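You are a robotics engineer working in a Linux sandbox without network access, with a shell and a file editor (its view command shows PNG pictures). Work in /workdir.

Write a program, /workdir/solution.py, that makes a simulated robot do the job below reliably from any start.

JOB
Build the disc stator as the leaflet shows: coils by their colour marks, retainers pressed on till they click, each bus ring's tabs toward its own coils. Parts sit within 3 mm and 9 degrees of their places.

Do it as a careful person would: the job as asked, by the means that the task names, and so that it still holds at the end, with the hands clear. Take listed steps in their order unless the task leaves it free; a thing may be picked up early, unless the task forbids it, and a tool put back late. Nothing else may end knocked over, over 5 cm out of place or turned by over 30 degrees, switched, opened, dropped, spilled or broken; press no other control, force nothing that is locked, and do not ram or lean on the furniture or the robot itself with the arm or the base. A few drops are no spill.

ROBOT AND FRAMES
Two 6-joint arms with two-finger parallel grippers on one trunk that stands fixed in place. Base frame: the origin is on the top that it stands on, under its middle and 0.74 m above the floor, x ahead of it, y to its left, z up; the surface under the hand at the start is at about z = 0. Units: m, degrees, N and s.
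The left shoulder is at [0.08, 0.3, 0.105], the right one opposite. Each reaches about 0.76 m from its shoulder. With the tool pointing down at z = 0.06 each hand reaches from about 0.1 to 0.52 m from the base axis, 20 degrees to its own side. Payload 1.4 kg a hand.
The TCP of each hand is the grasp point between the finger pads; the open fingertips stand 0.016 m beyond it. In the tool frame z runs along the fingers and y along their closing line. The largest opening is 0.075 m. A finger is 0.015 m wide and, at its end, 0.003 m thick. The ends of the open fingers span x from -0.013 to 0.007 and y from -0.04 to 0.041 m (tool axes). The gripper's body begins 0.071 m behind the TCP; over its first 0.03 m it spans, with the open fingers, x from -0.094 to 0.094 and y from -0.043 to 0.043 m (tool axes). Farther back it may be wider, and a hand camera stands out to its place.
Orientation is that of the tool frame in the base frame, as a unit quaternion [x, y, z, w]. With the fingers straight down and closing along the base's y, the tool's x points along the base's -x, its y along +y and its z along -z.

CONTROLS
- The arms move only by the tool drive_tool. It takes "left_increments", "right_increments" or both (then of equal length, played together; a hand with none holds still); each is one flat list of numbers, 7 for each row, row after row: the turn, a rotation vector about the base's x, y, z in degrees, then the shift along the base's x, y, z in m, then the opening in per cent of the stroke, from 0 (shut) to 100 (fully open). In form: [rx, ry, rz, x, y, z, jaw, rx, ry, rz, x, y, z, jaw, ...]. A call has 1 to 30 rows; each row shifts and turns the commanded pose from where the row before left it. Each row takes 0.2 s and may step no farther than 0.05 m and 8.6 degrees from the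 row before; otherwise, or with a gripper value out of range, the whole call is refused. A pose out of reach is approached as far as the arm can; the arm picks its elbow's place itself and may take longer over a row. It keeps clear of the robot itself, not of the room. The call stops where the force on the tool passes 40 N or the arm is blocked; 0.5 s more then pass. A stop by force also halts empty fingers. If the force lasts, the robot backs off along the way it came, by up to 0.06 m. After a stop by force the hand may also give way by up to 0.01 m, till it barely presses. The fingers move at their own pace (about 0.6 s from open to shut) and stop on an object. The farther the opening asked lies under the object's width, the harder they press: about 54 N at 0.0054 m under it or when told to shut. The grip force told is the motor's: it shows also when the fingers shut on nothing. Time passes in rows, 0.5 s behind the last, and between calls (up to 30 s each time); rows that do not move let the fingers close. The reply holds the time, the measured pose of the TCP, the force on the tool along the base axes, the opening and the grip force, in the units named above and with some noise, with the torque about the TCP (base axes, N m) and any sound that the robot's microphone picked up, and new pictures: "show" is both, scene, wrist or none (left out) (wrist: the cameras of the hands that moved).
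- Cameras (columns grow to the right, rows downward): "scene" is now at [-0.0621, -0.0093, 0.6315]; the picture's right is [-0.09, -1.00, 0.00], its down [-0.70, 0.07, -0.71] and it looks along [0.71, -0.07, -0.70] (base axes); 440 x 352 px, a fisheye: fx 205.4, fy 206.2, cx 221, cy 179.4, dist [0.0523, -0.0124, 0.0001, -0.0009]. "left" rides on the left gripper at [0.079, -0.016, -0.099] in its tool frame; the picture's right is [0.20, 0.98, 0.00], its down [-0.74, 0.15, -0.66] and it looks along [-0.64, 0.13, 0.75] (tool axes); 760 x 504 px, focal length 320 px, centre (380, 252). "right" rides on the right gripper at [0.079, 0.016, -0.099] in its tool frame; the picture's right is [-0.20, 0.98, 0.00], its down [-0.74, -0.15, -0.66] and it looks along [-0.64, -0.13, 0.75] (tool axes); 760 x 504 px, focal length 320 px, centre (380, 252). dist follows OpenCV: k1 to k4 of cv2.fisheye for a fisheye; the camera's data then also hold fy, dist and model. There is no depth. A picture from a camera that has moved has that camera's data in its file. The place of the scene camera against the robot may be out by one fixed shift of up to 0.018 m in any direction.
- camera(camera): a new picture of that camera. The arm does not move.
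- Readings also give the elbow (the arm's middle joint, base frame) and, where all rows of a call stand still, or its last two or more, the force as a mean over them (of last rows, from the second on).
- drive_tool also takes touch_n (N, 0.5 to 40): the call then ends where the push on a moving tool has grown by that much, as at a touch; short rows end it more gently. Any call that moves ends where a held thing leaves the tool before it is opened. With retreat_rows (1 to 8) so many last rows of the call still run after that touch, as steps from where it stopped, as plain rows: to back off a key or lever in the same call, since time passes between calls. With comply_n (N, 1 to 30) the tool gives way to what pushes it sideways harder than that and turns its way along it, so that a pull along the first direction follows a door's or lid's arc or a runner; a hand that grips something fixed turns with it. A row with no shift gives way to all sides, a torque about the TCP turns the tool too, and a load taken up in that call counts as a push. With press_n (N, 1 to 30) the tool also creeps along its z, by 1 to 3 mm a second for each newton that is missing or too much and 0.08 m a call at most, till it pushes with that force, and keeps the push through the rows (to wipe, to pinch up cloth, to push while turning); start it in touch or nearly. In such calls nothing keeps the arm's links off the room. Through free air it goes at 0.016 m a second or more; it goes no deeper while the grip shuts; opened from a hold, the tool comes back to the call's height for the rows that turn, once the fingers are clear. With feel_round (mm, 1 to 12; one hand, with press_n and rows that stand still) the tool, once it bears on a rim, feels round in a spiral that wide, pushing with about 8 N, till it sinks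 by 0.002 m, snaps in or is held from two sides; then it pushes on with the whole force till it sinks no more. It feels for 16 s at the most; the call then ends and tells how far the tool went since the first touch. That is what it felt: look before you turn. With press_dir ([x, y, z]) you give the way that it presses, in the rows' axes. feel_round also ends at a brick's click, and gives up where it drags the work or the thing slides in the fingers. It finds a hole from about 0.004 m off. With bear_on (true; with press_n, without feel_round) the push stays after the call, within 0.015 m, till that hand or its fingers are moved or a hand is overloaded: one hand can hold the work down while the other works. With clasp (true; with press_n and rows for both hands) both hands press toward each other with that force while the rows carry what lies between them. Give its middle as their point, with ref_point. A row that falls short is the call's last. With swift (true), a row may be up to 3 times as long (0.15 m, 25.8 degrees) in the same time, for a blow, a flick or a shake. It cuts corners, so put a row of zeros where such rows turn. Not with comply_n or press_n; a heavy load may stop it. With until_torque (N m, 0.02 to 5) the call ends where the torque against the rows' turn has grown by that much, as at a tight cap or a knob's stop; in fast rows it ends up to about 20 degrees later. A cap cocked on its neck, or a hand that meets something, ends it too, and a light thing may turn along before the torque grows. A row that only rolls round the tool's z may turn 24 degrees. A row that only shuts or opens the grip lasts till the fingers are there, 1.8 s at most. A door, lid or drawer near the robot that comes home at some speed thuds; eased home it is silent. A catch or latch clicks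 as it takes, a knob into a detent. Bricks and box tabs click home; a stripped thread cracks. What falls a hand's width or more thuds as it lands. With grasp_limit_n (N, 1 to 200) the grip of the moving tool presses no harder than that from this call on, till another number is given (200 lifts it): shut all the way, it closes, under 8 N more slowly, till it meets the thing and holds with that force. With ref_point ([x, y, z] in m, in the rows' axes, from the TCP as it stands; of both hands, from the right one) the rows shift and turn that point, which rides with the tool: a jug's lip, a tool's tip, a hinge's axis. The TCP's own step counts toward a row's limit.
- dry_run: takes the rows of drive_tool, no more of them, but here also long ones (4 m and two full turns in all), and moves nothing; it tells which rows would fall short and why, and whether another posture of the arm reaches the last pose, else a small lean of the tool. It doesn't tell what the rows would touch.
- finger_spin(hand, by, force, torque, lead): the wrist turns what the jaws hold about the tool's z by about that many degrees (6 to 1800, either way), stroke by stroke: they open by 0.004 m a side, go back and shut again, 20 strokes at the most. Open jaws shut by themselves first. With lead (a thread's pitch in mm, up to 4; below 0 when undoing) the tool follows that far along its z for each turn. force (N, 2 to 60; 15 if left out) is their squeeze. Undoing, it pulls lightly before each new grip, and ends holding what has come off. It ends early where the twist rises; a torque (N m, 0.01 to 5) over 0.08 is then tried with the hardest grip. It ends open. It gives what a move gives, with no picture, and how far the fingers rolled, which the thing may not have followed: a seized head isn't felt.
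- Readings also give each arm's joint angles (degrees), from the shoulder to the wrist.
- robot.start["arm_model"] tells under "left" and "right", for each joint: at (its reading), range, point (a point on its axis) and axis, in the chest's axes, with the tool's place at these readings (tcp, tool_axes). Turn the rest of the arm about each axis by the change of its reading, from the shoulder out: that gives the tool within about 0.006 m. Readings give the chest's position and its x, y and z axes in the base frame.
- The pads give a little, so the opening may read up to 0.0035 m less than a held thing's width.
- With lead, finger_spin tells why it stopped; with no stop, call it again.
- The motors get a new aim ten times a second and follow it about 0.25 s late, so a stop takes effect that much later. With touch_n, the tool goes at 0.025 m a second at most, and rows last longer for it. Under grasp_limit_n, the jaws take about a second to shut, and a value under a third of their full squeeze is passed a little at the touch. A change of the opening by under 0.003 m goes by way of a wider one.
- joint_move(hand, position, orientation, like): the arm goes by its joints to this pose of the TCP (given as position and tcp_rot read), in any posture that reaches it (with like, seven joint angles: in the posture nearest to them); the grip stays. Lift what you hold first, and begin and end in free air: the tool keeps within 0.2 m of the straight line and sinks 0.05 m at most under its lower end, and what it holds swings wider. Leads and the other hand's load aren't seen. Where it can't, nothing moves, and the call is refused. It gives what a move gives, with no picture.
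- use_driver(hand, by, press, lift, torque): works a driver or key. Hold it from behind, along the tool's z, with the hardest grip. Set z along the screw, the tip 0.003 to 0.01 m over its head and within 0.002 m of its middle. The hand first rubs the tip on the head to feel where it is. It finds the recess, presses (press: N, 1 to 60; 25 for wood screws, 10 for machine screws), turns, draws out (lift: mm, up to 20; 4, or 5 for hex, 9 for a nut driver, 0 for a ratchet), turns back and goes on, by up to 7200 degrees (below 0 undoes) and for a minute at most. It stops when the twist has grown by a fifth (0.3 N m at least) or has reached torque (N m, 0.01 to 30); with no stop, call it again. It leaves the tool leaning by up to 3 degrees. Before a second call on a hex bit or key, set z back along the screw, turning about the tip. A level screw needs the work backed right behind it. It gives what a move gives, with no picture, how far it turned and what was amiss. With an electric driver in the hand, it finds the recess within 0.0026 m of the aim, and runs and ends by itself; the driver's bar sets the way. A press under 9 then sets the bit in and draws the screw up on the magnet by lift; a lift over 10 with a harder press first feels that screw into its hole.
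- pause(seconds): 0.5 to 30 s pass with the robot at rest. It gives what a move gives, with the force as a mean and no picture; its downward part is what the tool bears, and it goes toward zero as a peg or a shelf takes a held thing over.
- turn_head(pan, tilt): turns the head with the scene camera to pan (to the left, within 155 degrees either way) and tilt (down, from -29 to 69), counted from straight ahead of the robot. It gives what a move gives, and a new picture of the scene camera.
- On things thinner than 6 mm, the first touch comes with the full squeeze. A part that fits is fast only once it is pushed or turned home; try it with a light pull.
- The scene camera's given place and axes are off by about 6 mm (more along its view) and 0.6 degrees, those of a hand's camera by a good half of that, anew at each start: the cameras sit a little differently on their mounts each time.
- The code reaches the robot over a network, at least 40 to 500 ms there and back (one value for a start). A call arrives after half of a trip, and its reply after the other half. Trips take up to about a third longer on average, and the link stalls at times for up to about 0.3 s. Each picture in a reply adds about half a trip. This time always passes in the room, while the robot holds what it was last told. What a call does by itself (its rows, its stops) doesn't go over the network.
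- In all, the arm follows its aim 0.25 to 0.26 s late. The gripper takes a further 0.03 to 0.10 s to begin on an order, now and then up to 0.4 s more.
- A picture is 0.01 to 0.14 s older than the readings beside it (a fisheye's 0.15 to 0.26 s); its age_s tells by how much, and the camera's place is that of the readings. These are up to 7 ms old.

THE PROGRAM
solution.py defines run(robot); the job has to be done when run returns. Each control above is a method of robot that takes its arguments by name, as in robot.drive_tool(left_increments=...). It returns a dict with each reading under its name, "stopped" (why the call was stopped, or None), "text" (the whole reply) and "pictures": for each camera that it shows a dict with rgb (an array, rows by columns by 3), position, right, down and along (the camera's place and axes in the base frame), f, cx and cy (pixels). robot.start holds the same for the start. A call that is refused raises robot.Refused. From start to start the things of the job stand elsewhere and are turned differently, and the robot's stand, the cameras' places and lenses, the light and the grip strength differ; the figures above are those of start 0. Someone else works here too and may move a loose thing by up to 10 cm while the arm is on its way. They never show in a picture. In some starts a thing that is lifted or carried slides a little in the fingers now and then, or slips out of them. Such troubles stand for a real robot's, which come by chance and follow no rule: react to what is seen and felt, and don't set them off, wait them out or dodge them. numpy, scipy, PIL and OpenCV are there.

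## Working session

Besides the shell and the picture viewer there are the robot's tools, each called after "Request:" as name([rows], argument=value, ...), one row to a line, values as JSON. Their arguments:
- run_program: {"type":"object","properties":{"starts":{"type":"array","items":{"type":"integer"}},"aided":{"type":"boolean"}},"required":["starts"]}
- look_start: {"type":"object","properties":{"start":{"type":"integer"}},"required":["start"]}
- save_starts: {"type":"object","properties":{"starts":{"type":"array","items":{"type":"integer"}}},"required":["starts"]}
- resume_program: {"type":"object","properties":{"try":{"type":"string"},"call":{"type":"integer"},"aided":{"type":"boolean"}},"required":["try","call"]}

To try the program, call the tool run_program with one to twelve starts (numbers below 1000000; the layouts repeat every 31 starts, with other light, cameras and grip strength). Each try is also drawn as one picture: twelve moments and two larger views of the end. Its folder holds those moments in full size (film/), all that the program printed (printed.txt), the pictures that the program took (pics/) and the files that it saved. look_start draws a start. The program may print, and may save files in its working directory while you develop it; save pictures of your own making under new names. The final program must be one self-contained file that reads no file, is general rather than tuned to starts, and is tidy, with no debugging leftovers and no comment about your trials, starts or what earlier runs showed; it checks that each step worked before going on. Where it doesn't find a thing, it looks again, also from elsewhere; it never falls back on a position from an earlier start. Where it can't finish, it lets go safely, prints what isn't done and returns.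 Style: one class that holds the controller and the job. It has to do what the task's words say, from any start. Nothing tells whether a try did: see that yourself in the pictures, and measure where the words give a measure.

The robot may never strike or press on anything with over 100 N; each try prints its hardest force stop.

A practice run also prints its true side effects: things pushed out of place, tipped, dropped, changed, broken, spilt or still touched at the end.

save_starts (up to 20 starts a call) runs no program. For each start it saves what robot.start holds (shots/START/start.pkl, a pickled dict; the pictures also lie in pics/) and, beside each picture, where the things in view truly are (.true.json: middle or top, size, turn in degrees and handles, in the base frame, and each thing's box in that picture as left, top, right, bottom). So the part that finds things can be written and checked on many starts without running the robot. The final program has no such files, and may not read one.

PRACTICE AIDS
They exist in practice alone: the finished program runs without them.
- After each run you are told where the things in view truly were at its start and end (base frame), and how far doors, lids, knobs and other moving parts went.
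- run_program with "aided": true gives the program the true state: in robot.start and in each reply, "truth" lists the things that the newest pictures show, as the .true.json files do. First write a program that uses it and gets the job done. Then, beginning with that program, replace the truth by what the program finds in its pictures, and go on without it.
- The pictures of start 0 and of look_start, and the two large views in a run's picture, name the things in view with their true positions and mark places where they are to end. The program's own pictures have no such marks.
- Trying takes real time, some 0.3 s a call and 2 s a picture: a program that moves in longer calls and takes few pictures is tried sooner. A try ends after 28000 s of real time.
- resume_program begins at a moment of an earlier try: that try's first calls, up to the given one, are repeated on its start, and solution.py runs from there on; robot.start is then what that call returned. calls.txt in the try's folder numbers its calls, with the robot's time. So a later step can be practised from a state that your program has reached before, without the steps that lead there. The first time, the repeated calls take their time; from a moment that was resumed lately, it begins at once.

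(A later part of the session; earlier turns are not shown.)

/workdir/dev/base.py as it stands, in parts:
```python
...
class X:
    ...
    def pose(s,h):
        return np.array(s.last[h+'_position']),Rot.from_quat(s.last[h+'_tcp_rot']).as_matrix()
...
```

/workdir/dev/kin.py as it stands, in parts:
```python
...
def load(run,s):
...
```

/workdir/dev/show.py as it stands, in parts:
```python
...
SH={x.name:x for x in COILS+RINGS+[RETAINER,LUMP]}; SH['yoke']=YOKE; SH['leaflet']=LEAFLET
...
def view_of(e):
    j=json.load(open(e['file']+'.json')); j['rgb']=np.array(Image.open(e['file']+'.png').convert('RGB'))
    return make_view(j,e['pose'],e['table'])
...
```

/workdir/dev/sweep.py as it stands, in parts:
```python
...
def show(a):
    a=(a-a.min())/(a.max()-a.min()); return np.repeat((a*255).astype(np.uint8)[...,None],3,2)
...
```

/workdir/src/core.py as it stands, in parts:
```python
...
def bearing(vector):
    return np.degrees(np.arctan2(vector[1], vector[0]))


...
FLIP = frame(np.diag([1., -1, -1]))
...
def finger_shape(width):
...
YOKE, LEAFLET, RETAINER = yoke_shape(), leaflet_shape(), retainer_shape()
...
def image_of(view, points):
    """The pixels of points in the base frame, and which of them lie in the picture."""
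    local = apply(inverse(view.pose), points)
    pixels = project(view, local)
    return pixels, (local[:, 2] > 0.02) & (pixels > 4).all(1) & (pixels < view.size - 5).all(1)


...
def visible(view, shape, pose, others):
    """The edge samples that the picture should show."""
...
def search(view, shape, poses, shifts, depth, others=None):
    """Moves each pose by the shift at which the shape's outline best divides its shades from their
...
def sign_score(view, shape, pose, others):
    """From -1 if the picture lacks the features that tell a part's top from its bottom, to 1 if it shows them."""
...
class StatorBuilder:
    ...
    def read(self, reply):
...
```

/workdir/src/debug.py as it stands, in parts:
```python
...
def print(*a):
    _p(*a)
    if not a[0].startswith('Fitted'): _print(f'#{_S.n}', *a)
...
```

```bash
cd /workdir; n=$(grep -n "choose.*blue bus" runs/026_start7/dbg.txt | head -1 | cut -d: -f1); tail -n +$n runs/026_start7/dbg.txt | cut -c1-260 | head -110
```

```text
#672 t=1106.2 choose left blue bus ring [ 110.8 -174.    12.8  123.1    1.8] pitch 12 w 0.044 cost 7.4 cpu 0.4
  #673 DRY ft hand would fall short: row 14, 15, 16 (row 14: the arm would meet the robot's body; short by 0.015 m and 0.0 degrees; no clear posture reaches the last pose from here)
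Planning afresh for a blue bus ring: the robot's own body is in the way.
#673 t=1106.2 choose left blue bus ring [ 110.8 -174.    12.8  123.1    1.8] pitch 24 w 0.044 cost 9.4 cpu 0.5
  #674 DRY ft hand would fall short: row 14, 15, 16 (row 14: the arm would meet the robot's body; short by 0.013 m and 0.0 degrees; no clear posture reaches the last pose from here)
Planning afresh for a blue bus ring: the robot's own body is in the way.
#674 t=1106.2 choose left blue bus ring [ 110.8 -174.    12.8  123.1    1.8] pitch 26 w 0.044 cost 9.4 cpu 0.4
  #675 DRY ft hand would fall short: row 15, 16, 17 (row 15: the arm would meet the robot's body; short by 0.012 m and 0.0 degrees; no clear posture reaches the last pose from here)
Planning afresh for a blue bus ring: the robot's own body is in the way.
#675 t=1106.2 choose left blue bus ring [ 110.8 -174.    12.8  123.1    1.8] pitch -15 w 0.044 cost 10.7 cpu 0.4
  #676 DRY left hand would fall short: row 16, 17 (row 16: the arm would meet the robot's body; short by 0.019 m and 0.0 degrees; no clear posture reaches the last pose from here)
Planning afresh for a blue bus ring: the robot's own body is in the way.
#676 t=1106.2 choose left blue bus ring [ 110.8 -174.    12.8  123.1    1.8] pitch 1 w 0.044 cost 11.1 cpu 0.4
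  #677 DRY ft hand would fall short: row 27, 28, 29 (row 27: the arm would meet the robot's body; short by 0.018 m and 0.0 degrees; no clear posture reaches the last pose from here)
Planning afresh for a blue bus ring: the robot's own body is in the way.
#677 t=1106.2 choose left blue bus ring [ 110.8 -174.    12.8  123.1    1.8] pitch -1 w 0.044 cost 11.8 cpu 0.5
  #678 DRY ft hand would fall short: row 14, 15, 16 (row 14: the arm would meet the robot's body; short by 0.017 m and 0.0 degrees; no clear posture reaches the last pose from here)
Planning afresh for a blue bus ring: the robot's own body is in the way.
#678 t=1106.2 choose left blue bus ring [ 110.8 -174.    12.8  123.1    1.8] pitch 14 w 0.044 cost 12.8 cpu 0.5
  #679 DRY er arm; short by 0.006 m and 0.0 degrees; no clear posture reaches the last pose from here; it does with the tool turned by [-29.0, 9.0, 1.0] degrees about the base axes)
  #680 {} F [0.2, 4.0, -1.1] z 0.101 w 0.0747 left hand out of reach, approached as far as the arm can: row 16 (row 16: the arm would meet the other arm; short by 0.004 m and 0.0 degrees)
  #681 {} F [-0.2, 2.9, -1.8] z 0.0956 w 0.0747 left hand out of reach, approached as far as the arm can: row 7 (row 7: the arm would meet the other arm; short by 0.005 m and 0.0 degrees)
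  #682 {} F [-0.1, 3.2, -1.4] z 0.0985 w 0.0747 left hand out of reach, approached as far as the arm can: row 7 (row 7: the arm would meet the other arm; short by 0.005 m and 0.0 degrees)
Planning afresh for a blue bus ring: the arm was held up on its way.
#682 t=1119.1 choose left blue bus ring [ 110.8 -174.    12.8  123.1    1.8] pitch 11 w 0.044 cost 13.2 cpu 0.6
  #683 DRY : row 14, 15, 16, 17, 18, 19, 23, 24, 25 (row 14: the arm would meet the robot's body; short by 0.001 m and 7.0 degrees; no clear posture reaches the last pose from here)
Planning afresh for a blue bus ring: the robot's own body is in the way.
#683 t=1119.1 choose left blue bus ring [ 110.8 -174.    12.8  123.1    1.8] pitch -14 w 0.044 cost 13.3 cpu 0.6
  #684 DRY and would fall short: row 14, 18, 19, 20 (row 14: the arm would meet the robot's body; short by 0.002 m and 5.0 degrees; no clear posture reaches the last pose from here)
Planning afresh for a blue bus ring: the robot's own body is in the way.
#684 t=1119.1 choose left blue bus ring [ 110.8 -174.    12.8  123.1    1.8] pitch 13 w 0.044 cost 13.9 cpu 0.6
  #685 DRY hand would fall short: row 1, 17, 18, 19, 20 (row 1: the arm would meet the other arm; short by 0.008 m and 0.0 degrees; no clear posture reaches the last pose from here)
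  #686 {} F [-0.4, 1.7, -1.1] z 0.101 w 0.0747 left hand out of reach, approached as far as the arm can: row 1 (row 1: the arm would meet the other arm; short by 0.008 m and 0.0 degrees)
  #687 {} F [-0.1, 2.7, -0.7] z 0.0745 w 0.0747 left hand out of reach, approached as far as the arm can: row 18 (row 18: the arm would meet the robot's body; short by 0.011 m and 0.0 degrees)
  #688 refind [ 111.6 -176.4   13.5  122.3    2. ] tool [ 112.1 -163.3   75.3   -2.8  168.5] cpu 0.1
  #689 {} F [0.3, -2.3, 0.3] z 0.0733 w 0.0559 left hand out of reach, approached as far as the arm can: row 1 (row 1: the arm would meet the robot's body; short by 0.003 m and 0.0 degrees)
  #690 {'touch_n': 10} F [0.1, 1.7, -0.4] z 0.0721 w 0.0559 left hand out of reach, approached as far as the arm can: row 2 (row 2: the arm would meet the robot's body; short by 0.006 m and 0.0 degrees)
  #691 refind [ 111.8 -176.7   13.7  122.7    2. ] tool [ 112.7 -162.4   72.8   -2.8  168.3] cpu 0.1
  #692 {'touch_n': 12} F [0.0, 2.2, -0.5] z 0.0733 w 0.0559 left hand out of reach, approached as far as the arm can: row 5 (row 5: the arm would meet the robot's body; short by 0.003 m and 1.0 degrees)
  #693 refind [ 111.3 -176.6   13.9  122.4    2.2] tool [ 112.3 -165.1   74.3   -2.9  168.3] cpu 0.1
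  #694 {'touch_n': 12} F [-0.4, 2.0, -0.2] z 0.0735 w 0.0559 left hand out of reach, approached as far as the arm can: row 7 (row 7: the arm would meet the robot's body; short by 0.003 m and 0.0 degrees)
  #695 refind [ 111.4 -176.9   13.6  122.3    2.3] tool [ 112.6 -166.    73.9   -2.9  168.3] cpu 0.1
  #696 {'touch_n': 12} F [0.2, -2.3, 1.5] z 0.0726 w 0.0559 left hand out of reach, approached as far as the arm can: row 8 (row 8: the arm would meet the robot's body; short by 0.003 m and 0.0 degrees)
  #697 refind [ 111.6 -176.9   13.7  122.5    2.1] tool [ 112.3 -165.8   73.2   -3.2  168.1] cpu 0.1
  #698 {'touch_n': 12} F [-0.1, -0.5, 1.1] z 0.0725 w 0.0559 left hand out of reach, approached as far as the arm can: row 9 (row 9: the arm would meet the robot's body; short by 0.003 m and 0.0 degrees)
  #699 refind [ 111.7 -176.8   14.   122.2    2.3] tool [ 112.3 -165.6   73.1   -3.2  168.1] cpu 0.1
  #700 {'touch_n': 12} F [0.2, -0.4, -0.7] z 0.0725 w 0.0559 left hand out of reach, approached as far as the arm can: row 7 (row 7: the arm would meet the robot's body; short by 0.003 m and 0.0 degrees)
Planning afresh for a blue bus ring: the fingers do not get around it.
#700 t=1141.1 choose right blue bus ring [ 111.7 -176.8   14.   122.2    2.3] pitch -1 w 0.044 cost 14.5 cpu 0.5
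  #703 DRY ht hand would fall short: row 14, 15, 16 (row 14: the arm would meet the robot's body; short by 0.018 m and 0.0 degrees; no clear posture reaches the last pose from here)
Planning afresh for a blue bus ring: the robot's own body is in the way.
#703 t=1150.6 choose left blue bus ring [ 111.7 -176.8   14.   122.2    2.3] pitch 26 w 0.044 cost 14.8 cpu 0.6
  #704 DRY  body; short by 0.025 m and 0.0 degrees; no clear posture reaches the last pose from here; it does with the tool turned by [-28.0, 10.0, 1.0] degrees about the base axes)
Planning afresh for a blue bus ring: the robot's own body is in the way.
#704 t=1150.6 choose left blue bus ring [ 111.7 -176.8   14.   122.2    2.3] pitch 22 w 0.044 cost 14.9 cpu 0.6
  #705 DRY ft hand would fall short: row 22, 23, 24 (row 22: the arm would meet the robot's body; short by 0.016 m and 0.0 degrees; no clear posture reaches the last pose from here)
Planning afresh for a blue bus ring: the robot's own body is in the way.
#705 t=1150.6 choose right blue bus ring [ 111.7 -176.8   14.   122.2    2.3] pitch -16 w 0.044 cost 19.5 cpu 0.6
  #706 DRY ht hand would fall short: row 14, 15, 16 (row 14: the arm would meet the robot's body; short by 0.015 m and 0.0 degrees; no clear posture reaches the last pose from here)
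Planning afresh for a blue bus ring: the robot's own body is in the way.
#706 t=1150.6 choose left blue bus ring [ 111.7 -176.8   14.   122.2    2.3] pitch 24 w 0.044 cost 19.4 cpu 0.6
  #707 {} F [0.1, 0.8, -0.1] z 0.1113 w 0.0752 left hand out of reach, approached as far as the arm can: row 20 (row 20: the arm would meet the robot's body; short by 0.034 m and 1.0 degrees)
  #708 {} F [0.4, 0.2, 0.4] z 0.1113 w 0.0752 left hand out of reach, approached as far as the arm can: row 1 (row 1: the arm would meet the robot's body; short by 0.012 m and 1.0 degrees)
  #709 {} F [0.3, 1.2, 0.3] z 0.1113 w 0.0752 left hand out of reach, approached as far as the arm can: row 1 (row 1: the arm would meet the robot's body; short by 0.013 m and 1.0 degrees)
Planning afresh for a blue bus ring: the arm was held up on its way.
#709 t=1160.2 choose left blue bus ring [ 111.7 -176.8   14.   122.2    2.3] pitch 11 w 0.044 cost 22.4 cpu 0.6
  #710 {} F [0.0, 0.1, 0.2] z 0.1113 w 0.0752 left hand out of reach, approached as far as the arm can: row 2 (row 2: the arm would meet the robot's body; short by 0.002 m and 5.0 degrees)
  #711 {} F [-0.6, 0.6, -0.3] z 0.1113 w 0.0752 left hand out of reach, approached as far as the arm can: row 2 (row 2: the arm would meet the robot's body; short by 0.002 m and 5.0 degrees)
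  #712 {} F [-0.2, 1.0, -0.6] z 0.1112 w 0.0752 left hand out of reach, approached as far as the arm can: row 2 (row 2: the arm would meet the robot's body; short by 0.001 m and 5.0 degrees)
Planning afresh for a blue bus ring: the arm was held up on its way.
#712 t=1164.1 choose right blue bus ring [ 111.7 -176.8   14.   122.2    2.3] pitch -31 w 0.044 cost 24.5 cpu 0.6
  #714 {} F [1.2, 1.4, 1.0] z 0.0796 w 0.075 right hand out of reach, approached as far as the arm can: row 14 (row 14: the arm would meet the robot's body; short by 0.013 m and 0.0 degrees)
    #715 notice cpu 0.7 +unknown thing[ 135.  -470.2   16.     0.     0. ]
  #715 refind [ 105.7 -174.6    6.5  121.8    2.2] tool [ 116.  -174.9   72.7  148.8  149.8] cpu 0.7
  #716 {} F [0.1, 0.5, 0.1] z 0.0783 w 0.056 right hand out of reach, approached as far as the arm can: row 2 (row 2: the arm would meet the robot's body; short by 0.004 m and 1.0 degrees)
  #717 {'touch_n': 10} F [0.2, -0.6, 0.4] z 0.0585 w 0.056 right hand out of reach, approached as far as the arm can: row 4 (row 4: the arm would meet the robot's body; short by 0.007 m and 0.0 degrees)
  #718 refind [ 106.1 -173.7    6.4  121.6    0.7] tool [ 111.7 -177.5   51.6  148.7  149.6] cpu 0.7
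  #719 {'touch_n': 12} F [0.5, -0.3, -0.3] z 0.0532 w 0.056 right hand out of reach, approached as far as the arm can: row 9 (row 9: the arm would meet the robot's body; short by 0.003 m and 0.0 degrees)
  #720 refind [ 106.  -173.8    6.3  121.6    1.1] tool [ 110.  -175.9   46.2  148.5  150.3] cpu 0.7
  #722 refind [ 106.3 -173.7    6.   121.7    0.8] tool [ 110.2 -175.4   36.5  148.3  150.3] cpu 0.1
  #724 refind [ 106.5 -173.4    6.   121.7    0.7] tool [ 110.4 -175.1   35.7  148.3  150.3] cpu 0.1
  #726 refind [ 106.5 -173.5    6.1  121.6    0.7] tool [ 110.3 -175.2   35.7  148.3  150.3] cpu 0.1
Planning afresh for a blue bus ring: the fingers do not get around it.
#727 t=1191.6 choose left blue bus ring [ 106.5 -173.5    6.1  121.6    0.7] pitch 13 w 0.044 cost 20.7 cpu 0.6
  #729 {} F [-0.2, 4.2, -0.8] z 0.0978 w 0.0752 left hand out of reach, approached as far as the arm can: row 23 (row 23: the arm would meet the other arm; short by 0.005 m and 0.0 degrees)
  #730 {} F [-0.3, 4.0, -1.0] z 0.0982 w 0.0752 left hand out of reach, approached as far as the arm can: row 7 (row 7: the arm would meet the other arm; short by 0.005 m and 0.0 degrees)
  #731 {} F [-0.3, 2.7, -0.5] z 0.0983 w 0.0752 left hand out of reach, approached as far as the arm can: row 1 (row 1: the arm would meet the other arm; short by 0.01 m and 0.0 degrees)
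Planning afresh for a blue bus ring: the arm was held up on its way.
#731 t=1204.1 choose right blue bus ring [ 106.5 -173.5    6.1  121.6    0.7] pitch -15 w 0.044 cost 24.9 cpu 0.6
  #733 {} F [1.6, 1.5, 2.9] z 0.0768 w 0.0746 right hand out of reach, approached as far as the arm can: row 15 (row 15: the arm would meet the robot's body; short by 0.01 m and 0.0 degrees)
    #734 notice cpu 0.6 -unknown thing[ 135.  -470.2   16.     0.     0. ] +unknown thing[ 192.3 -461.6   16.     0.     0. ]
  #734 refind [ 106.2 -173.9    6.6  121.3    1.2] tool [ 105.3 -176.    72.8  175.4  164.9] cpu 0.6
  #735 {} F [2.4, -0.3, 1.8] z 0.0757 w 0.0557 right hand out of reach, approached as far as the arm can: row 2 (row 2: the arm would meet the robot's body; short by 0.006 m and 0.0 degrees)
  #736 {'touch_n': 10} F [1.7, -0.9, 3.3] z 0.0757 w 0.0557 right hand out of reach, approached as far as the arm can: row 1 (row 1: the arm would meet the robot's body; short by 0.004 m and 0.0 degrees)
    #737 notice cpu 0.1 -unknown thing[ 192.3 -461.6   16.     0.     0. ]
  #737 refind [ 106.1 -173.     6.6  121.4    1.4] tool [ 104.1 -179.4   71.9  175.6  165.1] cpu 0.1
  #739 refind [ 106.6 -172.3    6.3  121.3    1.1] tool [ 108.8 -170.7   20.3  175.1  165.2] cpu 0.1
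  #742 held [ 0.17  0.43 -0.29  0.23  0.22  0.24] 0.95 112 w 0.0423 
#742 set down
  spot [140. -20.   4. 110.   0.] -> [140. -20.   4. 110.   0.] pitch -15 cost 2.9 cpu 0.7
  #744 held [-0.05 -0.01 -0.24  0.38  0.15 -0.05] 0.96 113 w 0.0423 
  #746 {'touch_n': 4} F [-0.5, -0.3, 2.2] z 0.0258 w 0.0423 stopped in row 10 (right hand): TOUCH
#750 t=1240.2 choose left blue bus ring [139.5 -21.1   5.9 110.4   0.5] pitch 0 w 0.044 cost 2.9 cpu 0.5
  #753 refind [141.9 -22.9  10.  110.9   1.5] tool [139.4 -19.6  59.7 110.5 179.8] cpu 0.1
  #756 refind [141.2 -22.4  10.4 111.3   1.6] tool [142.9 -21.3  26.9 110.7 178.3] cpu 0.1
  #758 refind [140.2 -22.6  10.5 111.    1.4] tool [140.2 -19.6  23.4 111.  178.4] cpu 0.1
  #761 held [-0.24 -0.04 -0.1   0.24 -0.04  0.03] 0.95 124 w 0.0424 
#761 insert left seat [  0.   0.  57. 120.   0.] held [  2.2   0.   13.2   0.1 179.7]
  #763 held [-0.05  0.   -0.06  0.06 -0.07  0.4 ] 0.82 106 w 0.0424 
     #763 yoke [320.6 180.4  -0.1  90.1   0.3] 0.83 667/1.00 92 ERR [ 0.07 -1.34 27.15  0.07 -0.6   0.06]  cpu 0.1
```

```bash
cd /workdir; grep -n "force\|blocked" runs/026_start12/dbg.txt | cut -c1-300; n=$(grep -n "^#49[0-9].*choose" runs/026_start12/dbg.txt | head -1 | cut -d: -f1); tail -n +$((n-25)) runs/026_start12/dbg.txt | cut -c1-260 | head -80
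```

```text
53:  #79 {'touch_n': 12} F [5.1, 1.3, 14.4] z 0.0314 w 0.0412 stops so far: 1, the hardest at 45 N | stopped in row 5 (right hand): the force on the tool passed its limit at 45 N (the readings are from after the stop); the commanded pose is now the measured one
89:  #117 {'touch_n': 12} F [3.7, -4.5, 13.9] z 0.037 w 0.0385 stops so far: 2, the hardest at 45 N | stopped in row 10 (right hand): the force on the tool passed its limit at 40 N (the readings are from after the stop); the commanded pose is now the measured one
#467 t=814.2 choose right retainer [ 228.4 -113.5   11.6   48.8   90.3] pitch -43 w 0.028 cost 40.3 cpu 0.1
  #469 {} F [0.1, 0.6, 0.4] z 0.0756 w 0.0746 stops so far: 2, the hardest at 45 N
  #470 refind [ 229.2 -114.    11.4   49.9   90.8] tool [ 236.5 -120.3   67.3  138.6  137. ] cpu 0.1
  #471 {} F [0.1, 0.3, 0.9] z 0.0626 w 0.0397 stops so far: 2, the hardest at 45 N
  #472 {'touch_n': 10} F [-0.5, -0.4, 3.5] z 0.033 w 0.0397 stops so far: 2, the hardest at 45 N
  #473 refind [ 228.6 -112.5   11.    51.6   91.8] tool [ 237.9 -121.1   24.9  138.2  136.3] cpu 0.9
  #474 {'touch_n': 12} F [2.1, -0.7, 5.3] z 0.034 w 0.0392 stops so far: 2, the hardest at 45 N | stopped in row 6 (right hand): TOUCH
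  #475 refind [ 228.3 -112.1   11.1   51.5   91.8] tool [ 237.6 -121.1   25.7  138.2  135.7] cpu 0.9
  #476 {'touch_n': 12} F [0.4, -1.9, 3.5] z 0.0347 w 0.0395 stops so far: 2, the hardest at 45 N | stopped in row 5 (right hand): TOUCH
  #477 refind [ 228.3 -112.2   11.    49.8   90.3] tool [ 236.9 -121.    26.4  138.8  135.5] cpu 0.1
  #478 {'touch_n': 12} F [2.0, -1.1, 2.7] z 0.0339 w 0.0395 stops so far: 2, the hardest at 45 N | stopped in row 7 (right hand): TOUCH
  #479 refind [ 228.6 -112.3   11.5   49.8   90.4] tool [ 235.3 -119.8   25.7  138.9  135.9] cpu 0.9
  #480 {} F [0.6, -1.2, 1.4] z 0.0341 w 0.0265 stops so far: 2, the hardest at 45 N
  #481 {} F [-0.4, 0.4, -0.8] z 0.0716 w 0.0265 stops so far: 2, the hardest at 45 N
  #482 held [10.48 -7.89 -3.9   1.69  2.03 -0.02] 0.85 45 w 0.0265 
#482 set down
  spot [140.   10.    9.3 106.1  15. ] -> [140.   10.    5.9 105.2   0. ] pitch 34 cost 0.9 cpu 0.8
  #483 {} F [0.2, 0.0, 1.1] z 0.1007 w 0.0265 stops so far: 2, the hardest at 45 N
  #484 held [-3.41  2.5   2.38 -2.04 -3.66  0.1 ] 0.87 61 w 0.0265 
  #485 {'touch_n': 8} F [-0.3, -0.1, 0.9] z 0.0406 w 0.0265 stops so far: 2, the hardest at 45 N
  #486 {'touch_n': 4} F [-1.0, 0.0, 0.8] z 0.0236 w 0.0265 stops so far: 2, the hardest at 45 N | stopped in row 12 (right hand): TOUCH
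  #487 {} F [-0.5, -0.9, 1.2] z 0.0236 w 0.0396 stops so far: 2, the hardest at 45 N
  #488 {} F [-0.3, -0.9, -1.7] z 0.0673 w 0.0396 stops so far: 2, the hardest at 45 N
  #489 {} F [0.0, 0.7, 0.3] z 0.0683 w 0.0747 stops so far: 2, the hardest at 45 N
    #490 notice cpu 0.1 +retainer[137.1   6.1   5.4 105.8 179.3]
#490 t=856.4 choose left retainer [137.1   6.1   5.4 105.8 179.3] pitch 42 w 0.028 cost 91.3 cpu 0.7
  #491 {} F [-1.2, 1.4, -1.0] z 0.1298 w 0.0747 stops so far: 2, the hardest at 45 N
  #493 {} F [-0.6, -0.6, 1.4] z 0.0554 w 0.0744 stops so far: 2, the hardest at 45 N
  #494 refind [141.2  -1.3   8.9 107.1 179.1] tool [133.1  18.3  57.8 106.  137.2] cpu 0.1
  #495 {} F [0.1, 1.0, 0.7] z 0.049 w 0.0394 stops so far: 2, the hardest at 45 N
  #496 {'touch_n': 10} F [-1.4, 5.2, 4.5] z 0.0183 w 0.0394 stops so far: 2, the hardest at 45 N
    #497 notice cpu 1.0 +retainer[141.   -1.6  10.1   1.8   1.5]
Planning afresh for a retainer: it is no longer as it lay.
#497 t=872.4 choose left retainer [141.   -1.6  10.1   1.8   1.5] pitch 1 w 0.028 cost 0.9 cpu 0.7
  #499 {} F [0.7, -0.1, 1.2] z 0.0609 w 0.075 stops so far: 2, the hardest at 45 N
    #500 notice cpu 0.1 +retainer[139.5   0.4  10.5   2.3 178.4]
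Planning afresh for a retainer: it is no longer as it lay.
#500 t=878.1 choose left retainer [139.5   0.4  10.5   2.3 178.4] pitch -44 w 0.028 cost 93.9 cpu 0.7
  #502 {} F [0.5, 0.2, 0.4] z 0.0601 w 0.075 stops so far: 2, the hardest at 45 N
  #503 refind [139.9   2.8  10.4   2.4 179.6] tool [ 148.4    7.6   57.3 -148.3  137.3] cpu 0.1
  #504 {} F [0.3, -0.1, 0.6] z 0.0562 w 0.0402 stops so far: 2, the hardest at 45 N
  #505 {'touch_n': 10} F [-0.2, 0.6, 0.7] z 0.0342 w 0.0402 stops so far: 2, the hardest at 45 N | stopped in row 6 (left hand): TOUCH
  #506 refind [137.1   2.2   7.1   2.9 179.4] tool [ 148.     8.1   31.4 -147.2  135.7] cpu 0.1
  #507 {'touch_n': 12} F [-0.5, 0.9, 0.6] z 0.0329 w 0.0402 stops so far: 2, the hardest at 45 N | stopped in row 6 (left hand): TOUCH
  #508 refind [138.2   2.4  10.3   2.3 178.6] tool [ 147.8    7.2   30.1 -147.5  136.4] cpu 0.1
  #509 {'touch_n': 12} F [-0.9, 1.1, 0.9] z 0.0344 w 0.0402 stops so far: 2, the hardest at 45 N | stopped in row 6 (left hand): TOUCH
  #510 refind [138.    2.8  10.3   3.5 178. ] tool [ 147.1    8.5   31.8 -147.   135.8] cpu 0.1
  #511 {'touch_n': 12} F [0.6, 0.2, 0.2] z 0.0338 w 0.0402 stops so far: 2, the hardest at 45 N | stopped in row 6 (left hand): TOUCH
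  #512 refind [138.1   2.7  10.4   3.6 177.8] tool [ 148.     8.    31.2 -146.1  136. ] cpu 0.1
  #513 {'touch_n': 12} F [-2.2, 1.0, -0.9] z 0.0366 w 0.0402 stops so far: 2, the hardest at 45 N | stopped in row 6 (left hand): TOUCH
  #514 refind [137.9   2.7  10.1   2.7 177. ] tool [ 147.5    7.9   34.  -145.1  134.9] cpu 0.1
  #515 {'touch_n': 12} F [1.6, -0.2, 1.2] z 0.0376 w 0.0402 stops so far: 2, the hardest at 45 N | stopped in row 5 (left hand): TOUCH
Planning afresh for a retainer: the fingers do not get around it.
#515 t=902.0 choose left retainer [137.9   2.7  10.1   2.7 177. ] pitch 44 w 0.028 cost 93.9 cpu 0.8
  #517 {} F [0.5, -0.1, 0.6] z 0.0578 w 0.0747 stops so far: 2, the hardest at 45 N
  #518 refind [140.4  -0.2   7.9   2.7 178.7] tool [145.   14.3  57.9  63.8 136.8] cpu 0.1
  #519 {} F [-1.7, 0.7, 0.3] z 0.0512 w 0.0402 stops so far: 2, the hardest at 45 N
  #520 {'touch_n': 10} F [0.0, 0.1, -0.1] z 0.0201 w 0.0402 stops so far: 2, the hardest at 45 N
  #521 refind [140.   -0.2   8.8   2.9 179.4] tool [146.2   8.8  20.   62.5 135.8] cpu 1.1
  #522 {} F [-0.2, 0.3, 0.4] z 0.0202 w 0.0268 stops so far: 2, the hardest at 45 N
  #523 {} F [-0.2, -0.5, -0.6] z 0.059 w 0.0268 stops so far: 2, the hardest at 45 N
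  #524 held [ 0.07 -0.05 -0.92 -0.21  0.33  0.  ] 0.96 74 w 0.0268 
#524 set down
  spot [290.  460.   14.1  36.4  92. ] -> [290.  460.   13.9  35.2  90. ] pitch -43 cost 52.8 cpu 6.3
  #525 {} F [-0.3, 0.6, 0.6] z 0.0943 w 0.0268 stops so far: 2, the hardest at 45 N
  #526 held [ 0.29 -0.21  0.3  -1.38 -0.39  0.02] 1.00 78 w 0.0268 
  #527 {'touch_n': 8} F [0.9, 0.6, 0.9] z 0.0372 w 0.0268 stops so far: 2, the hardest at 45 N
  #528 {'touch_n': 4} F [0.8, 0.4, 0.4] z 0.0278 w 0.0268 stops so far: 2, the hardest at 45 N | stopped in row 8 (left hand): TOUCH
  #529 {} F [0.0, 0.8, 1.8] z 0.028 w 0.0397 stops so far: 2, the hardest at 45 N
  #530 {} F [-0.4, 0.4, -0.9] z 0.0705 w 0.0398 stops so far: 2, the hardest at 45 N
  #531 {} F [0.5, -0.6, -1.0] z 0.0722 w 0.0749 stops so far: 2, the hardest at 45 N
#532 t=942.9 choose left retainer [292.6 459.5  15.1  34.5  89.5] pitch 34 w 0.028 cost 64.2 cpu 0.1
  #534 {} F [1.2, 0.3, 0.4] z 0.0686 w 0.0749 stops so far: 2, the hardest at 45 N
  #535 refind [289.9 461.   13.   35.3  89.3] tool [287.2 468.5  67.4 124.9 146.4] cpu 0.1
  #536 {} F [0.0, -0.1, 0.4] z 0.0587 w 0.0398 stops so far: 2, the hardest at 45 N
  #537 {'touch_n': 10} F [0.0, 0.5, 0.0] z 0.0278 w 0.0398 stops so far: 2, the hardest at 45 N
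  #538 refind [291.1 458.9  12.6  35.1  88.7] tool [285.6 469.   26.8 125.4 146.5] cpu 0.1
  #539 {'touch_n': 12} F [0.0, 0.1, 1.6] z 0.0266 w 0.0398 stops so far: 2, the hardest at 45 N
  #540 refind [292.1 458.2  12.6  31.9  89.5] tool [286.  466.2  25.9 126.  147. ] cpu 0.1
  #541 {} F [-0.4, 1.1, 0.6] z 0.0265 w 0.0267 stops so far: 2, the hardest at 45 N
```

```bash
cd /workdir; sed -n 44,56p runs/026_start12/dbg.txt | cut -c1-220; sed -n 80,92p runs/026_start12/dbg.txt | cut -c1-220; grep -A16 TUMBLED runs/026_start12/dbg.txt; python3 dev/show.py 026_start12 0 78p 116p 473p 506p
```

```text
    yellow bus ring[ 436.5 -254.1    2.9    5.6    0.6] 
    blue bus ring[ 246.4 -226.1    3.6  160.7    0.3]
  #67 refind [ 266.5 -150.8    6.4   -2.6    0.3] tool [ 271.1 -152.7   61.2  147.6  137.1] cpu 0.2
  #69 {'touch_n': 10} F [-1.0, 0.5, 0.8] z 0.0315 w 0.0399 stopped in row 6 (right hand): TOUCH
  #70 refind [ 266.4 -149.9    6.    -3.8    0.9] tool [ 271.6 -153.8   24.4  147.1  136.8] cpu 0.2
  #72 refind [ 266.3 -150.2    5.1   -3.9    1.5] tool [ 272.1 -153.4   23.2  146.2  136.8] cpu 0.2
  #74 refind [ 264.4 -150.7    4.3   -4.5    2.1] tool [ 272.1 -153.1   23.7  144.6  135.6] cpu 0.2
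  #76 refind [ 263.8 -151.1    3.6   -4.5    2.6] tool [ 271.8 -153.3   22.4  144.1  135.7] cpu 0.2
  #78 refind [ 262.5 -151.2    0.9   -5.1    3. ] tool [ 270.7 -153.2   19.4  143.6  135.5] cpu 0.2
  #79 {'touch_n': 12} F [5.1, 1.3, 14.4] z 0.0314 w 0.0412 stops so far: 1, the hardest at 45 N | stopped in row 5 (right hand): the force on the tool passed its limit at 45 N (the readings are from after the stop); the 
ERR the fingers do not get around it
  #81 {} F [0.1, -0.7, 0.4] z 0.064 w 0.075 stops so far: 1, the hardest at 45 N
  #82 refind [301.6 -72.5   4.8   0.8   2.4] tool [296.6 -76.4  56.  149.4 150.1] cpu 0.2
  #108 refind [ 265.4 -149.3    5.3   -5.3    1. ] tool [ 270.9 -153.5   24.3  144.9  136.4] cpu 0.2
  #109 {'touch_n': 12} F [-0.4, -0.6, 0.9] z 0.0318 w 0.04 stops so far: 1, the hardest at 45 N | stopped in row 5 (right hand): TOUCH
  #110 refind [ 265.6 -149.2    5.6   -3.7    1. ] tool [ 270.6 -153.3   24.5  144.4  136.3] cpu 0.2
  #111 {'touch_n': 12} F [1.1, -0.5, 9.9] z 0.032 w 0.04 stops so far: 1, the hardest at 45 N
  #112 refind [ 265.3 -149.1    4.8   -4.4    1.8] tool [ 270.7 -153.3   24.6  144.   135.6] cpu 0.2
  #113 {'touch_n': 12} F [3.7, -3.8, 19.6] z 0.0314 w 0.0396 stops so far: 1, the hardest at 45 N
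  #114 refind [ 264.3 -149.1    4.2   -2.7    2.6] tool [ 269.7 -153.4   24.3  143.7  135.2] cpu 0.2
  #115 {'touch_n': 12} F [2.1, -12.5, 26.3] z 0.032 w 0.0388 stops so far: 1, the hardest at 45 N
  #116 refind [ 263.3 -148.5    2.4   -0.3    3. ] tool [ 269.  -154.4   24.8  144.6  133.6] cpu 0.2
  #117 {'touch_n': 12} F [3.7, -4.5, 13.9] z 0.037 w 0.0385 stops so far: 2, the hardest at 45 N | stopped in row 10 (right hand): the force on the tool passed its limit at 40 N (the readings are from after the stop); th
ERR the fingers do not get around it
no option red coil
no option yellow coil
TUMBLED 
    blue coil[453.7 322.1  12.3  -0.5   0.3] 
    red coil[159.8 193.   14.2  20.6   0.7] 
    red bus ring[ 616.  -153.5    3.7  114.9    0.4] 
    retainer[172.5  67.1   3.9  -5.4   0.3] 
    yellow bus ring[ 437.5 -253.7    4.8    5.2    0.3] 
    retainer[466.3 102.2   0.9   1.    0.4] 
    retainer[ 441.1 -152.7    6.3   -1.5    0.3] 
    retainer[ 414.6 -147.7    4.7   -0.8  179.6] 
    retainer[386.2 -38.2  -0.7   0.8   0.9] 
    blue bus ring[ 243.3 -225.     1.8  162.6    1.4] 
    retainer[ 263.3 -148.5    2.4   -0.3    3. ] 
    red coil[385.5 415.5   8.5 147.8   1.2] 
    yellow coil[443.3 504.2   9.5   6.4   0.3] 
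    yellow coil[341.7 287.9   7.8  86.    1.5] 
    unknown thing[315.9 537.5  16.    0.    0. ]
#124 t=210.3 choose left red coil [385.5 415.5   8.5 147.8   1.2] pitch -0 w 0.033 cost 0.9 cpu 0.1
78p [('blue bus ring', 0.99, 102), ('retainer', 0.96, 100), ('retainer', 0.95, 73)]
116p [('blue bus ring', 0.99, 87), ('blue bus ring', 0.99, 87), ('retainer', 0.99, 76)]
473p [('retainer', 0.75, 80)]
506p [('retainer', 0.87, 79)]
```

View /workdir/view/a.png

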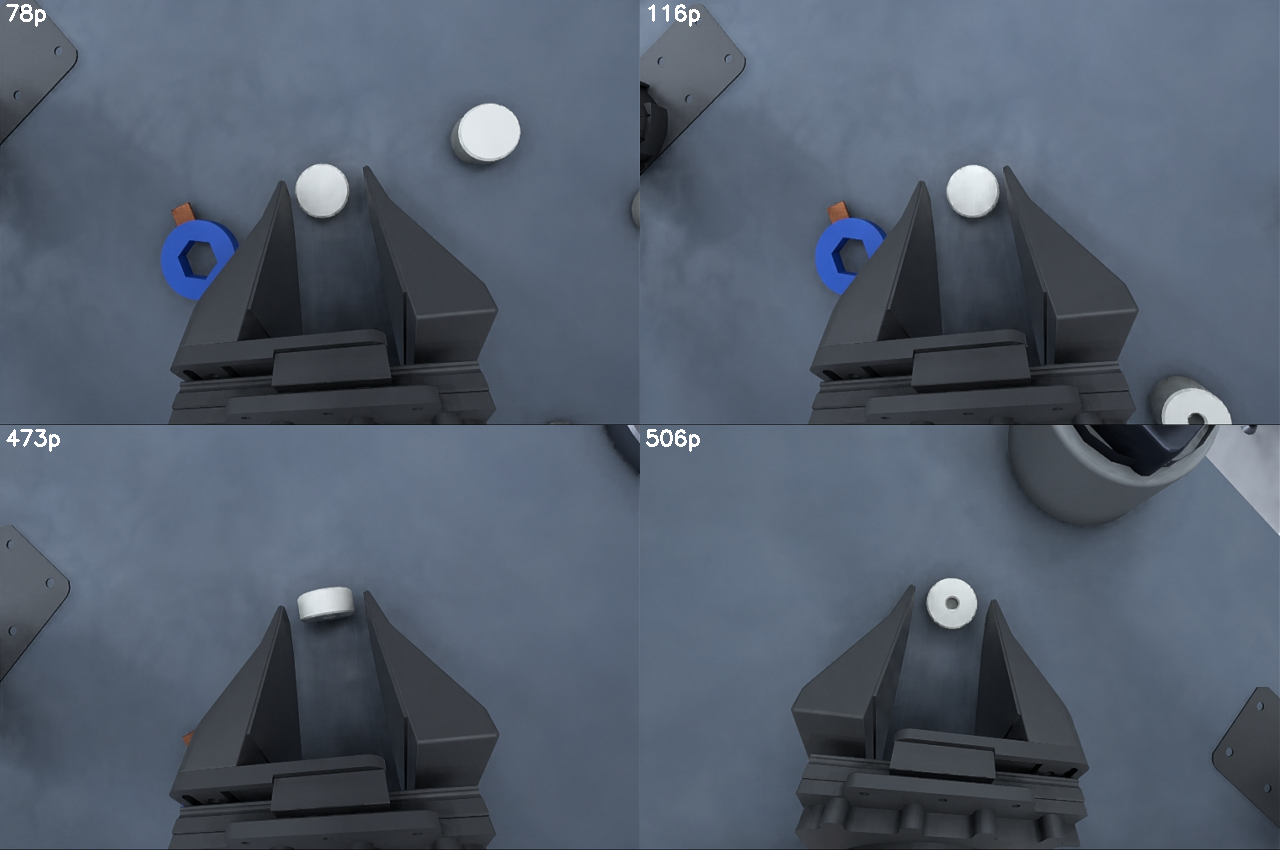

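```bash
cd /workdir; cat > /tmp/steep.py <<'E'
import re,glob,pickle,sys
exec(open('/workdir/src/core.py').read())
np.set_printoptions(suppress=True,linewidth=200,precision=1)
for d in sorted(glob.glob('/workdir/runs/02[2-6]*')+glob.glob('/workdir/runs/01[789]*')):
    try: lines=open(d+'/dbg.txt').read().split('\n'); L={e['n']:e for e in pickle.load(open(d+'/log.pkl','rb'))}
    except Exception as e: continue
    for i,l in enumerate(lines):
        m=re.search(r'#(\d+) refind \[(.*?)\] tool \[(.*?)\]',l)
        if not m: continue
        n=int(m[1]); p=np.array(m[2].split(),float); t=np.array(m[3].split(),float); e=L[n]; T=e['tool']
        if t[4]<150 and t[2]<45:
            base=np.array([.08,.3 if e['hand']=='left' else -.3]); rel=(bearing(-T[:2,2])-bearing(T[:2,3]-base)+180)%360-180
            print(d[-11:],n,e['hand'],'pitch %.1f roll %.1f'%(np.degrees(np.arcsin(-T[2,0])),np.degrees(np.arcsin(T[2,1]))),'z %.1f part z %.1f tilt %.0f'%(t[2],p[2],p[4]),'rel %.0f r %.2f'%(rel,np.linalg.norm(T[:2,3]-base)),np.degrees(e['angles']),'TOUCH' if 'TOUCH' in lines[i-1] else '')
E
python3 /tmp/steep.py
```

```text
017_start13 138 left pitch 43.6 roll 0.9 z 35.9 part z 15.9 tilt 1 rel 145 r 0.59 [-42.6  54.7  50.3  32.5  61.1 -34. ] 
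017_start13 140 left pitch 43.1 roll 0.9 z 29.7 part z 16.3 tilt 1 rel 144 r 0.58 [-42.8  53.8  53.   31.4  61.1 -34.6] 
018_start12 319 right pitch 34.8 roll -0.1 z 20.2 part z 2.6 tilt 0 rel 153 r 0.56 [ 17.   53.2  54.4  40.9 102.8  25.2] 
018_start12 321 right pitch 34.4 roll -0.3 z 16.3 part z 2.7 tilt 0 rel 151 r 0.55 [ 17.5  53.9  53.8  41.8 103.6  26.6] 
018_start13 118 left pitch 44.1 roll 1.5 z 40.4 part z 16.0 tilt 1 rel 145 r 0.59 [-42.6  54.3  50.5  32.1  61.3 -34.1] 
018_start13 120 left pitch 43.0 roll 0.8 z 29.5 part z 16.3 tilt 1 rel 144 r 0.58 [-42.9  53.8  53.1  31.4  61.2 -34.7] 
023_start17 427 right pitch -31.0 roll -0.7 z 20.6 part z 5.4 tilt 2 rel 25 r 0.11 [  7.5  11.2 130.8  65.7  98.2  -5.4] 
023_start21 134 left pitch 35.9 roll 0.4 z 30.0 part z 16.2 tilt 168 rel -92 r 0.27 [-39.3  12.5 114.4  62.3 124.9 107. ] 
023_start21 136 left pitch 35.5 roll -0.7 z 26.6 part z 16.4 tilt 168 rel -94 r 0.27 [-39.5  11.2 116.6  59.5 124.9 106. ] 
023_start21 153 left pitch 34.4 roll 0.5 z 22.7 part z 17.6 tilt 91 rel -91 r 0.28 [-48.2  14.3 113.6  60.5 123.6 105.9] 
023_start22 372 right pitch 34.3 roll -0.0 z 19.6 part z 3.7 tilt 0 rel 127 r 0.51 [ 15.1  51.9  55.8  52.8 117.6  47.3] 
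024_start61 173 left pitch 33.5 roll -0.6 z 37.2 part z 13.3 tilt 89 rel 85 r 0.26 [ -32.8    8.5  116.5   64.1   59.8 -105. ] 
024_start61 175 left pitch 33.2 roll -0.9 z 34.1 part z 13.3 tilt 89 rel 84 r 0.26 [ -32.4    8.9  116.7   63.5   60.2 -104.6] 
026_start12 70 right pitch -43.2 roll -0.2 z 24.4 part z 6.0 tilt 1 rel -70 r 0.24 [ 10.7  35.  103.   76.2  58.7  35.9] TOUCH
026_start12 72 right pitch -43.2 roll -0.5 z 23.2 part z 5.1 tilt 2 rel -70 r 0.24 [ 10.6  35.1 103.2  75.8  58.6  36.5] 
026_start12 74 right pitch -44.4 roll -1.2 z 23.7 part z 4.3 tilt 2 rel -70 r 0.24 [ 10.3  35.7 102.9  76.5  57.9  36.9] 
026_start12 76 right pitch -44.2 roll -1.3 z 22.4 part z 3.6 tilt 3 rel -71 r 0.24 [ 10.2  35.7 103.3  76.1  58.   37.3] 
026_start12 78 right pitch -44.4 roll -1.7 z 19.4 part z 0.9 tilt 3 rel -71 r 0.24 [ 10.2  36.1 103.6  75.6  58.   37.5] 
026_start12 85 right pitch -31.8 roll -2.3 z 20.8 part z 5.0 tilt 1 rel -71 r 0.32 [24.8 38.4 89.  73.8 62.7 51.4] 
026_start12 108 right pitch -43.6 roll -0.3 z 24.3 part z 5.3 tilt 1 rel -72 r 0.24 [ 10.1  34.4 104.3  75.2  57.8  37.2] 
026_start12 110 right pitch -43.7 roll -0.7 z 24.5 part z 5.6 tilt 1 rel -72 r 0.24 [ 10.1  34.4 104.3  75.4  57.8  37.5] TOUCH
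026_start12 112 right pitch -44.3 roll -1.2 z 24.6 part z 4.8 tilt 2 rel -71 r 0.24 [ 10.1  35.1 103.6  76.2  57.7  37.3] 
026_start12 114 right pitch -44.8 roll -1.8 z 24.3 part z 4.2 tilt 3 rel -70 r 0.24 [ 10.2  35.7 103.3  76.8  57.9  37.2] 
026_start12 116 right pitch -46.3 roll -2.2 z 24.8 part z 2.4 tilt 3 rel -69 r 0.24 [ 10.3  37.4 101.7  78.9  58.1  35.5] 
026_start12 454 right pitch 44.2 roll -0.0 z 16.0 part z 5.6 tilt 179 rel 119 r 0.36 [ 36.2  17.6 114.7  30.3 128.2  65.6] 
026_start12 456 right pitch 42.2 roll 0.4 z 18.2 part z 6.0 tilt 179 rel 119 r 0.36 [ 35.4  17.  114.1  31.5 126.1  65.4] 
026_start12 473 right pitch -43.7 roll -0.3 z 24.9 part z 11.0 tilt 92 rel -90 r 0.24 [ 15.2  25.9 117.1  64.5  51.5  49.2] 
026_start12 475 right pitch -44.3 roll -0.4 z 25.7 part z 11.1 tilt 92 rel -90 r 0.24 [ 15.1  26.4 116.8  65.1  51.2  48.7] TOUCH
026_start12 477 right pitch -44.5 roll 0.2 z 26.4 part z 11.0 tilt 90 rel -90 r 0.24 [ 15.   26.1 117.1  64.8  50.8  48.3] TOUCH
026_start12 479 right pitch -44.1 roll 0.0 z 25.7 part z 11.5 tilt 90 rel -90 r 0.24 [ 15.6  25.8 117.4  64.5  51.2  48.8] TOUCH
026_start12 506 left pitch -44.3 roll 0.2 z 31.4 part z 7.1 tilt 179 rel 109 r 0.30 [ 44.8  22.  121.   50.5  45.5  73.5] TOUCH
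026_start12 508 left pitch -43.6 roll -0.0 z 30.1 part z 10.3 tilt 179 rel 110 r 0.30 [ 45.2  21.8 121.1  49.8  46.1  74.1] TOUCH
026_start12 510 left pitch -44.2 roll 0.6 z 31.8 part z 10.3 tilt 178 rel 109 r 0.30 [ 45.   22.  120.8  51.   45.7  73.5] TOUCH
026_start12 512 left pitch -44.0 roll 0.7 z 31.2 part z 10.4 tilt 178 rel 109 r 0.30 [ 44.9  21.7 121.2  50.3  45.8  74.6] TOUCH
026_start12 514 left pitch -45.1 roll 1.4 z 34.0 part z 10.1 tilt 177 rel 109 r 0.30 [ 44.7  22.  120.9  51.3  44.9  74.4] TOUCH
026_start12 521 left pitch 44.2 roll 0.2 z 20.0 part z 8.8 tilt 179 rel 140 r 0.30 [ 60.2  -4.3 139.9  17.4  53.1 -47. ] 
026_start12 538 left pitch 33.5 roll 0.1 z 26.8 part z 12.6 tilt 89 rel 86 r 0.27 [ -48.    11.2  116.4   61.4   56.  -103.8] 
026_start12 540 left pitch 33.0 roll 0.0 z 25.9 part z 12.6 tilt 90 rel 87 r 0.26 [ -47.3   10.5  117.3   60.3   56.4 -102.3] 
026_start12 588 right pitch 34.4 roll -0.1 z 16.5 part z 3.0 tilt 0 rel 153 r 0.56 [ 17.1  53.5  54.5  40.9 102.7  25.4] 
026_start20 69 left pitch 44.2 roll 0.4 z 18.8 part z 8.6 tilt 1 rel 92 r 0.37 [  46.9   33.9   89.    68.    47.5 -107.5] 
026_start20 71 left pitch 42.4 roll 0.4 z 25.5 part z 8.1 tilt 1 rel 92 r 0.37 [  47.2   33.1   88.1   68.6   49.1 -106.2] 
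026_start20 73 left pitch 41.9 roll 0.2 z 20.9 part z 8.0 tilt 1 rel 93 r 0.37 [  47.6   32.3   90.2   65.7   49.3 -103.8] 
026_start20 75 left pitch 41.3 roll -0.3 z 21.0 part z 7.3 tilt 0 rel 100 r 0.37 [ 47.4  28.8  95.2  58.7  49.2 -94.8] 
026_start20 98 right pitch 34.9 roll -0.5 z 19.5 part z 4.4 tilt 1 rel 84 r 0.30 [ 42.7  19.2 107.4  59.8 123.4 104. ] 
026_start20 143 left pitch -30.1 roll 0.3 z 31.6 part z 14.9 tilt 0 rel -26 r 0.21 [  3.8  31.7  98.7  78.   98.5 -13.7] 
026_start20 206 left pitch 33.4 roll 0.6 z 22.3 part z 16.6 tilt 89 rel 87 r 0.26 [ -47.5   10.   118.7   57.3   57.6 -103.4] 
026_start20 461 left pitch 34.8 roll -0.3 z 30.3 part z 16.2 tilt 90 rel 179 r 0.43 [ 56.1  21.1 105.6  17.8  88.2  -2. ] 
/026_start3 73 right pitch 43.8 roll 0.5 z 21.1 part z 6.6 tilt 1 rel 98 r 0.20 [ 71.4  -2.9 135.6  55.5 133.4 107.1] 
/026_start3 115 right pitch 43.6 roll 0.3 z 22.9 part z 7.5 tilt 1 rel 100 r 0.33 [ 72.2  19.2 108.9  51.8 134.1  94.8] 
/026_start3 117 right pitch 44.2 roll 0.7 z 19.6 part z 7.9 tilt 1 rel 101 r 0.33 [ 72.3  18.8 110.5  49.8 134.8  94.2] 
/026_start7 72 left pitch 44.4 roll 0.6 z 23.1 part z 6.9 tilt 2 rel 86 r 0.38 [  41.3   36.6   83.7   73.2   46.8 -110.5] 
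/026_start7 74 left pitch 44.7 roll -0.1 z 19.6 part z 7.2 tilt 2 rel 86 r 0.38 [  41.4   37.6   83.    73.8   46.8 -110.7] 
/026_start7 97 right pitch 34.6 roll -0.5 z 23.9 part z 6.8 tilt 1 rel 80 r 0.36 [ 71.2  29.4  92.   68.5 119.3 105.8] 
/026_start7 99 right pitch 34.6 roll -0.5 z 20.3 part z 6.9 tilt 1 rel 80 r 0.36 [ 71.1  29.4  92.9  67.6 119.2 105.6] 
/026_start7 410 left pitch 34.5 roll -0.2 z 30.0 part z 16.9 tilt 90 rel -137 r 0.25 [ 78.  -15.9 142.4  27.8 114.5  48.4] 
/026_start7 465 right pitch 43.4 roll 0.7 z 19.7 part z 6.8 tilt 179 rel 96 r 0.35 [ 63.2  22.6 105.7  53.9 129.1  93.1] 
/026_start7 482 right pitch -43.0 roll -0.2 z 26.0 part z 11.5 tilt 90 rel -89 r 0.26 [ 20.5  30.2 109.9  67.3  50.4  48.8] 
/026_start7 484 right pitch -42.8 roll -0.3 z 24.7 part z 11.8 tilt 90 rel -90 r 0.26 [ 20.7  30.  110.3  66.8  50.5  49.2] 
/026_start7 502 left pitch 41.6 roll -0.2 z 25.1 part z 10.9 tilt 179 rel 151 r 0.29 [ 64.7 -11.1 143.8  11.1  63.4 -29. ] 
/026_start7 519 left pitch -40.3 roll -0.2 z 30.0 part z 17.6 tilt 90 rel -89 r 0.27 [ -8.7  26.9 111.6  60.2 124.1 -53.5] 
/026_start7 536 left pitch 44.5 roll 0.0 z 19.2 part z 7.0 tilt 179 rel -120 r 0.26 [-18.6  -2.1 135.8  32.  131.6  75.6] 
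/026_start7 556 left pitch -36.8 roll -0.4 z 28.3 part z 15.9 tilt 88 rel 85 r 0.26 [-63.5  25.4 112.1  60.6  57.1  57.4] 
```

```bash
cd /workdir; grep -n "+retainer\[313\|+retainer\[31[0-9]" runs/026_start3/dbg.txt | cut -c1-220; cat > /tmp/signs.py <<'E'
exec(open('/workdir/dev/show.py').read().split("if __name__")[0])
data=[]
for run in sorted(os.path.basename(d) for d in glob.glob('/workdir/runs/026*')):
    L=load(run)
    for n,e in L.items():
        ps=[p for a,p in e.get('after',[]) if a=='retainer']
        if not ps or 'file' not in e: continue
        v=view_of(e); F=[(finger_shape(e['width']),e['tool'])]
        if e['held']: F.append((SH[e['held'][0]],e['tool']@e['held'][1]))
        for p in ps:
            # the pose whose hole side faces the camera
            q=p if (v.pose[:3,3]-p[:3,3])@p[:3,2]<0 else p@FLIP
            ray=v.pose[:3,3]-q[:3,3]; d=np.linalg.norm(ray); ang=np.degrees(np.arccos(-ray@q[:3,2]/d))
            c=image_of(v,q[None,:3,3])[0][0].round().astype(int); h=60
            pad=np.pad(v.rgb.astype(np.uint8),((h,h),(h,h),(0,0)),mode='edge')[max(c[1],0):max(c[1],0)+2*h,max(c[0],0):max(c[0],0)+2*h]
            if pad.shape[:2]!=(2*h,2*h) or c.min()<0: continue
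            vis=len(visible(v,RETAINER.signs,q,F))
            data.append(dict(run=run,n=n,pose=q,flipped=q is p,cam=v.pose,rgb=pad,centre=v.centre-(c-h),focal=v.focal,ang=ang,d=d,vis=vis,score=sign_score(v,RETAINER,q,F),others=F and None))
pickle.dump(data,open('/tmp/signs.pkl','wb')); print(len(data))
E
python3 /tmp/signs.py
```

```text
74:  #132 notice cpu 3.3 +retainer[313.   58.8  25.4   2.2  69.2]
474
```

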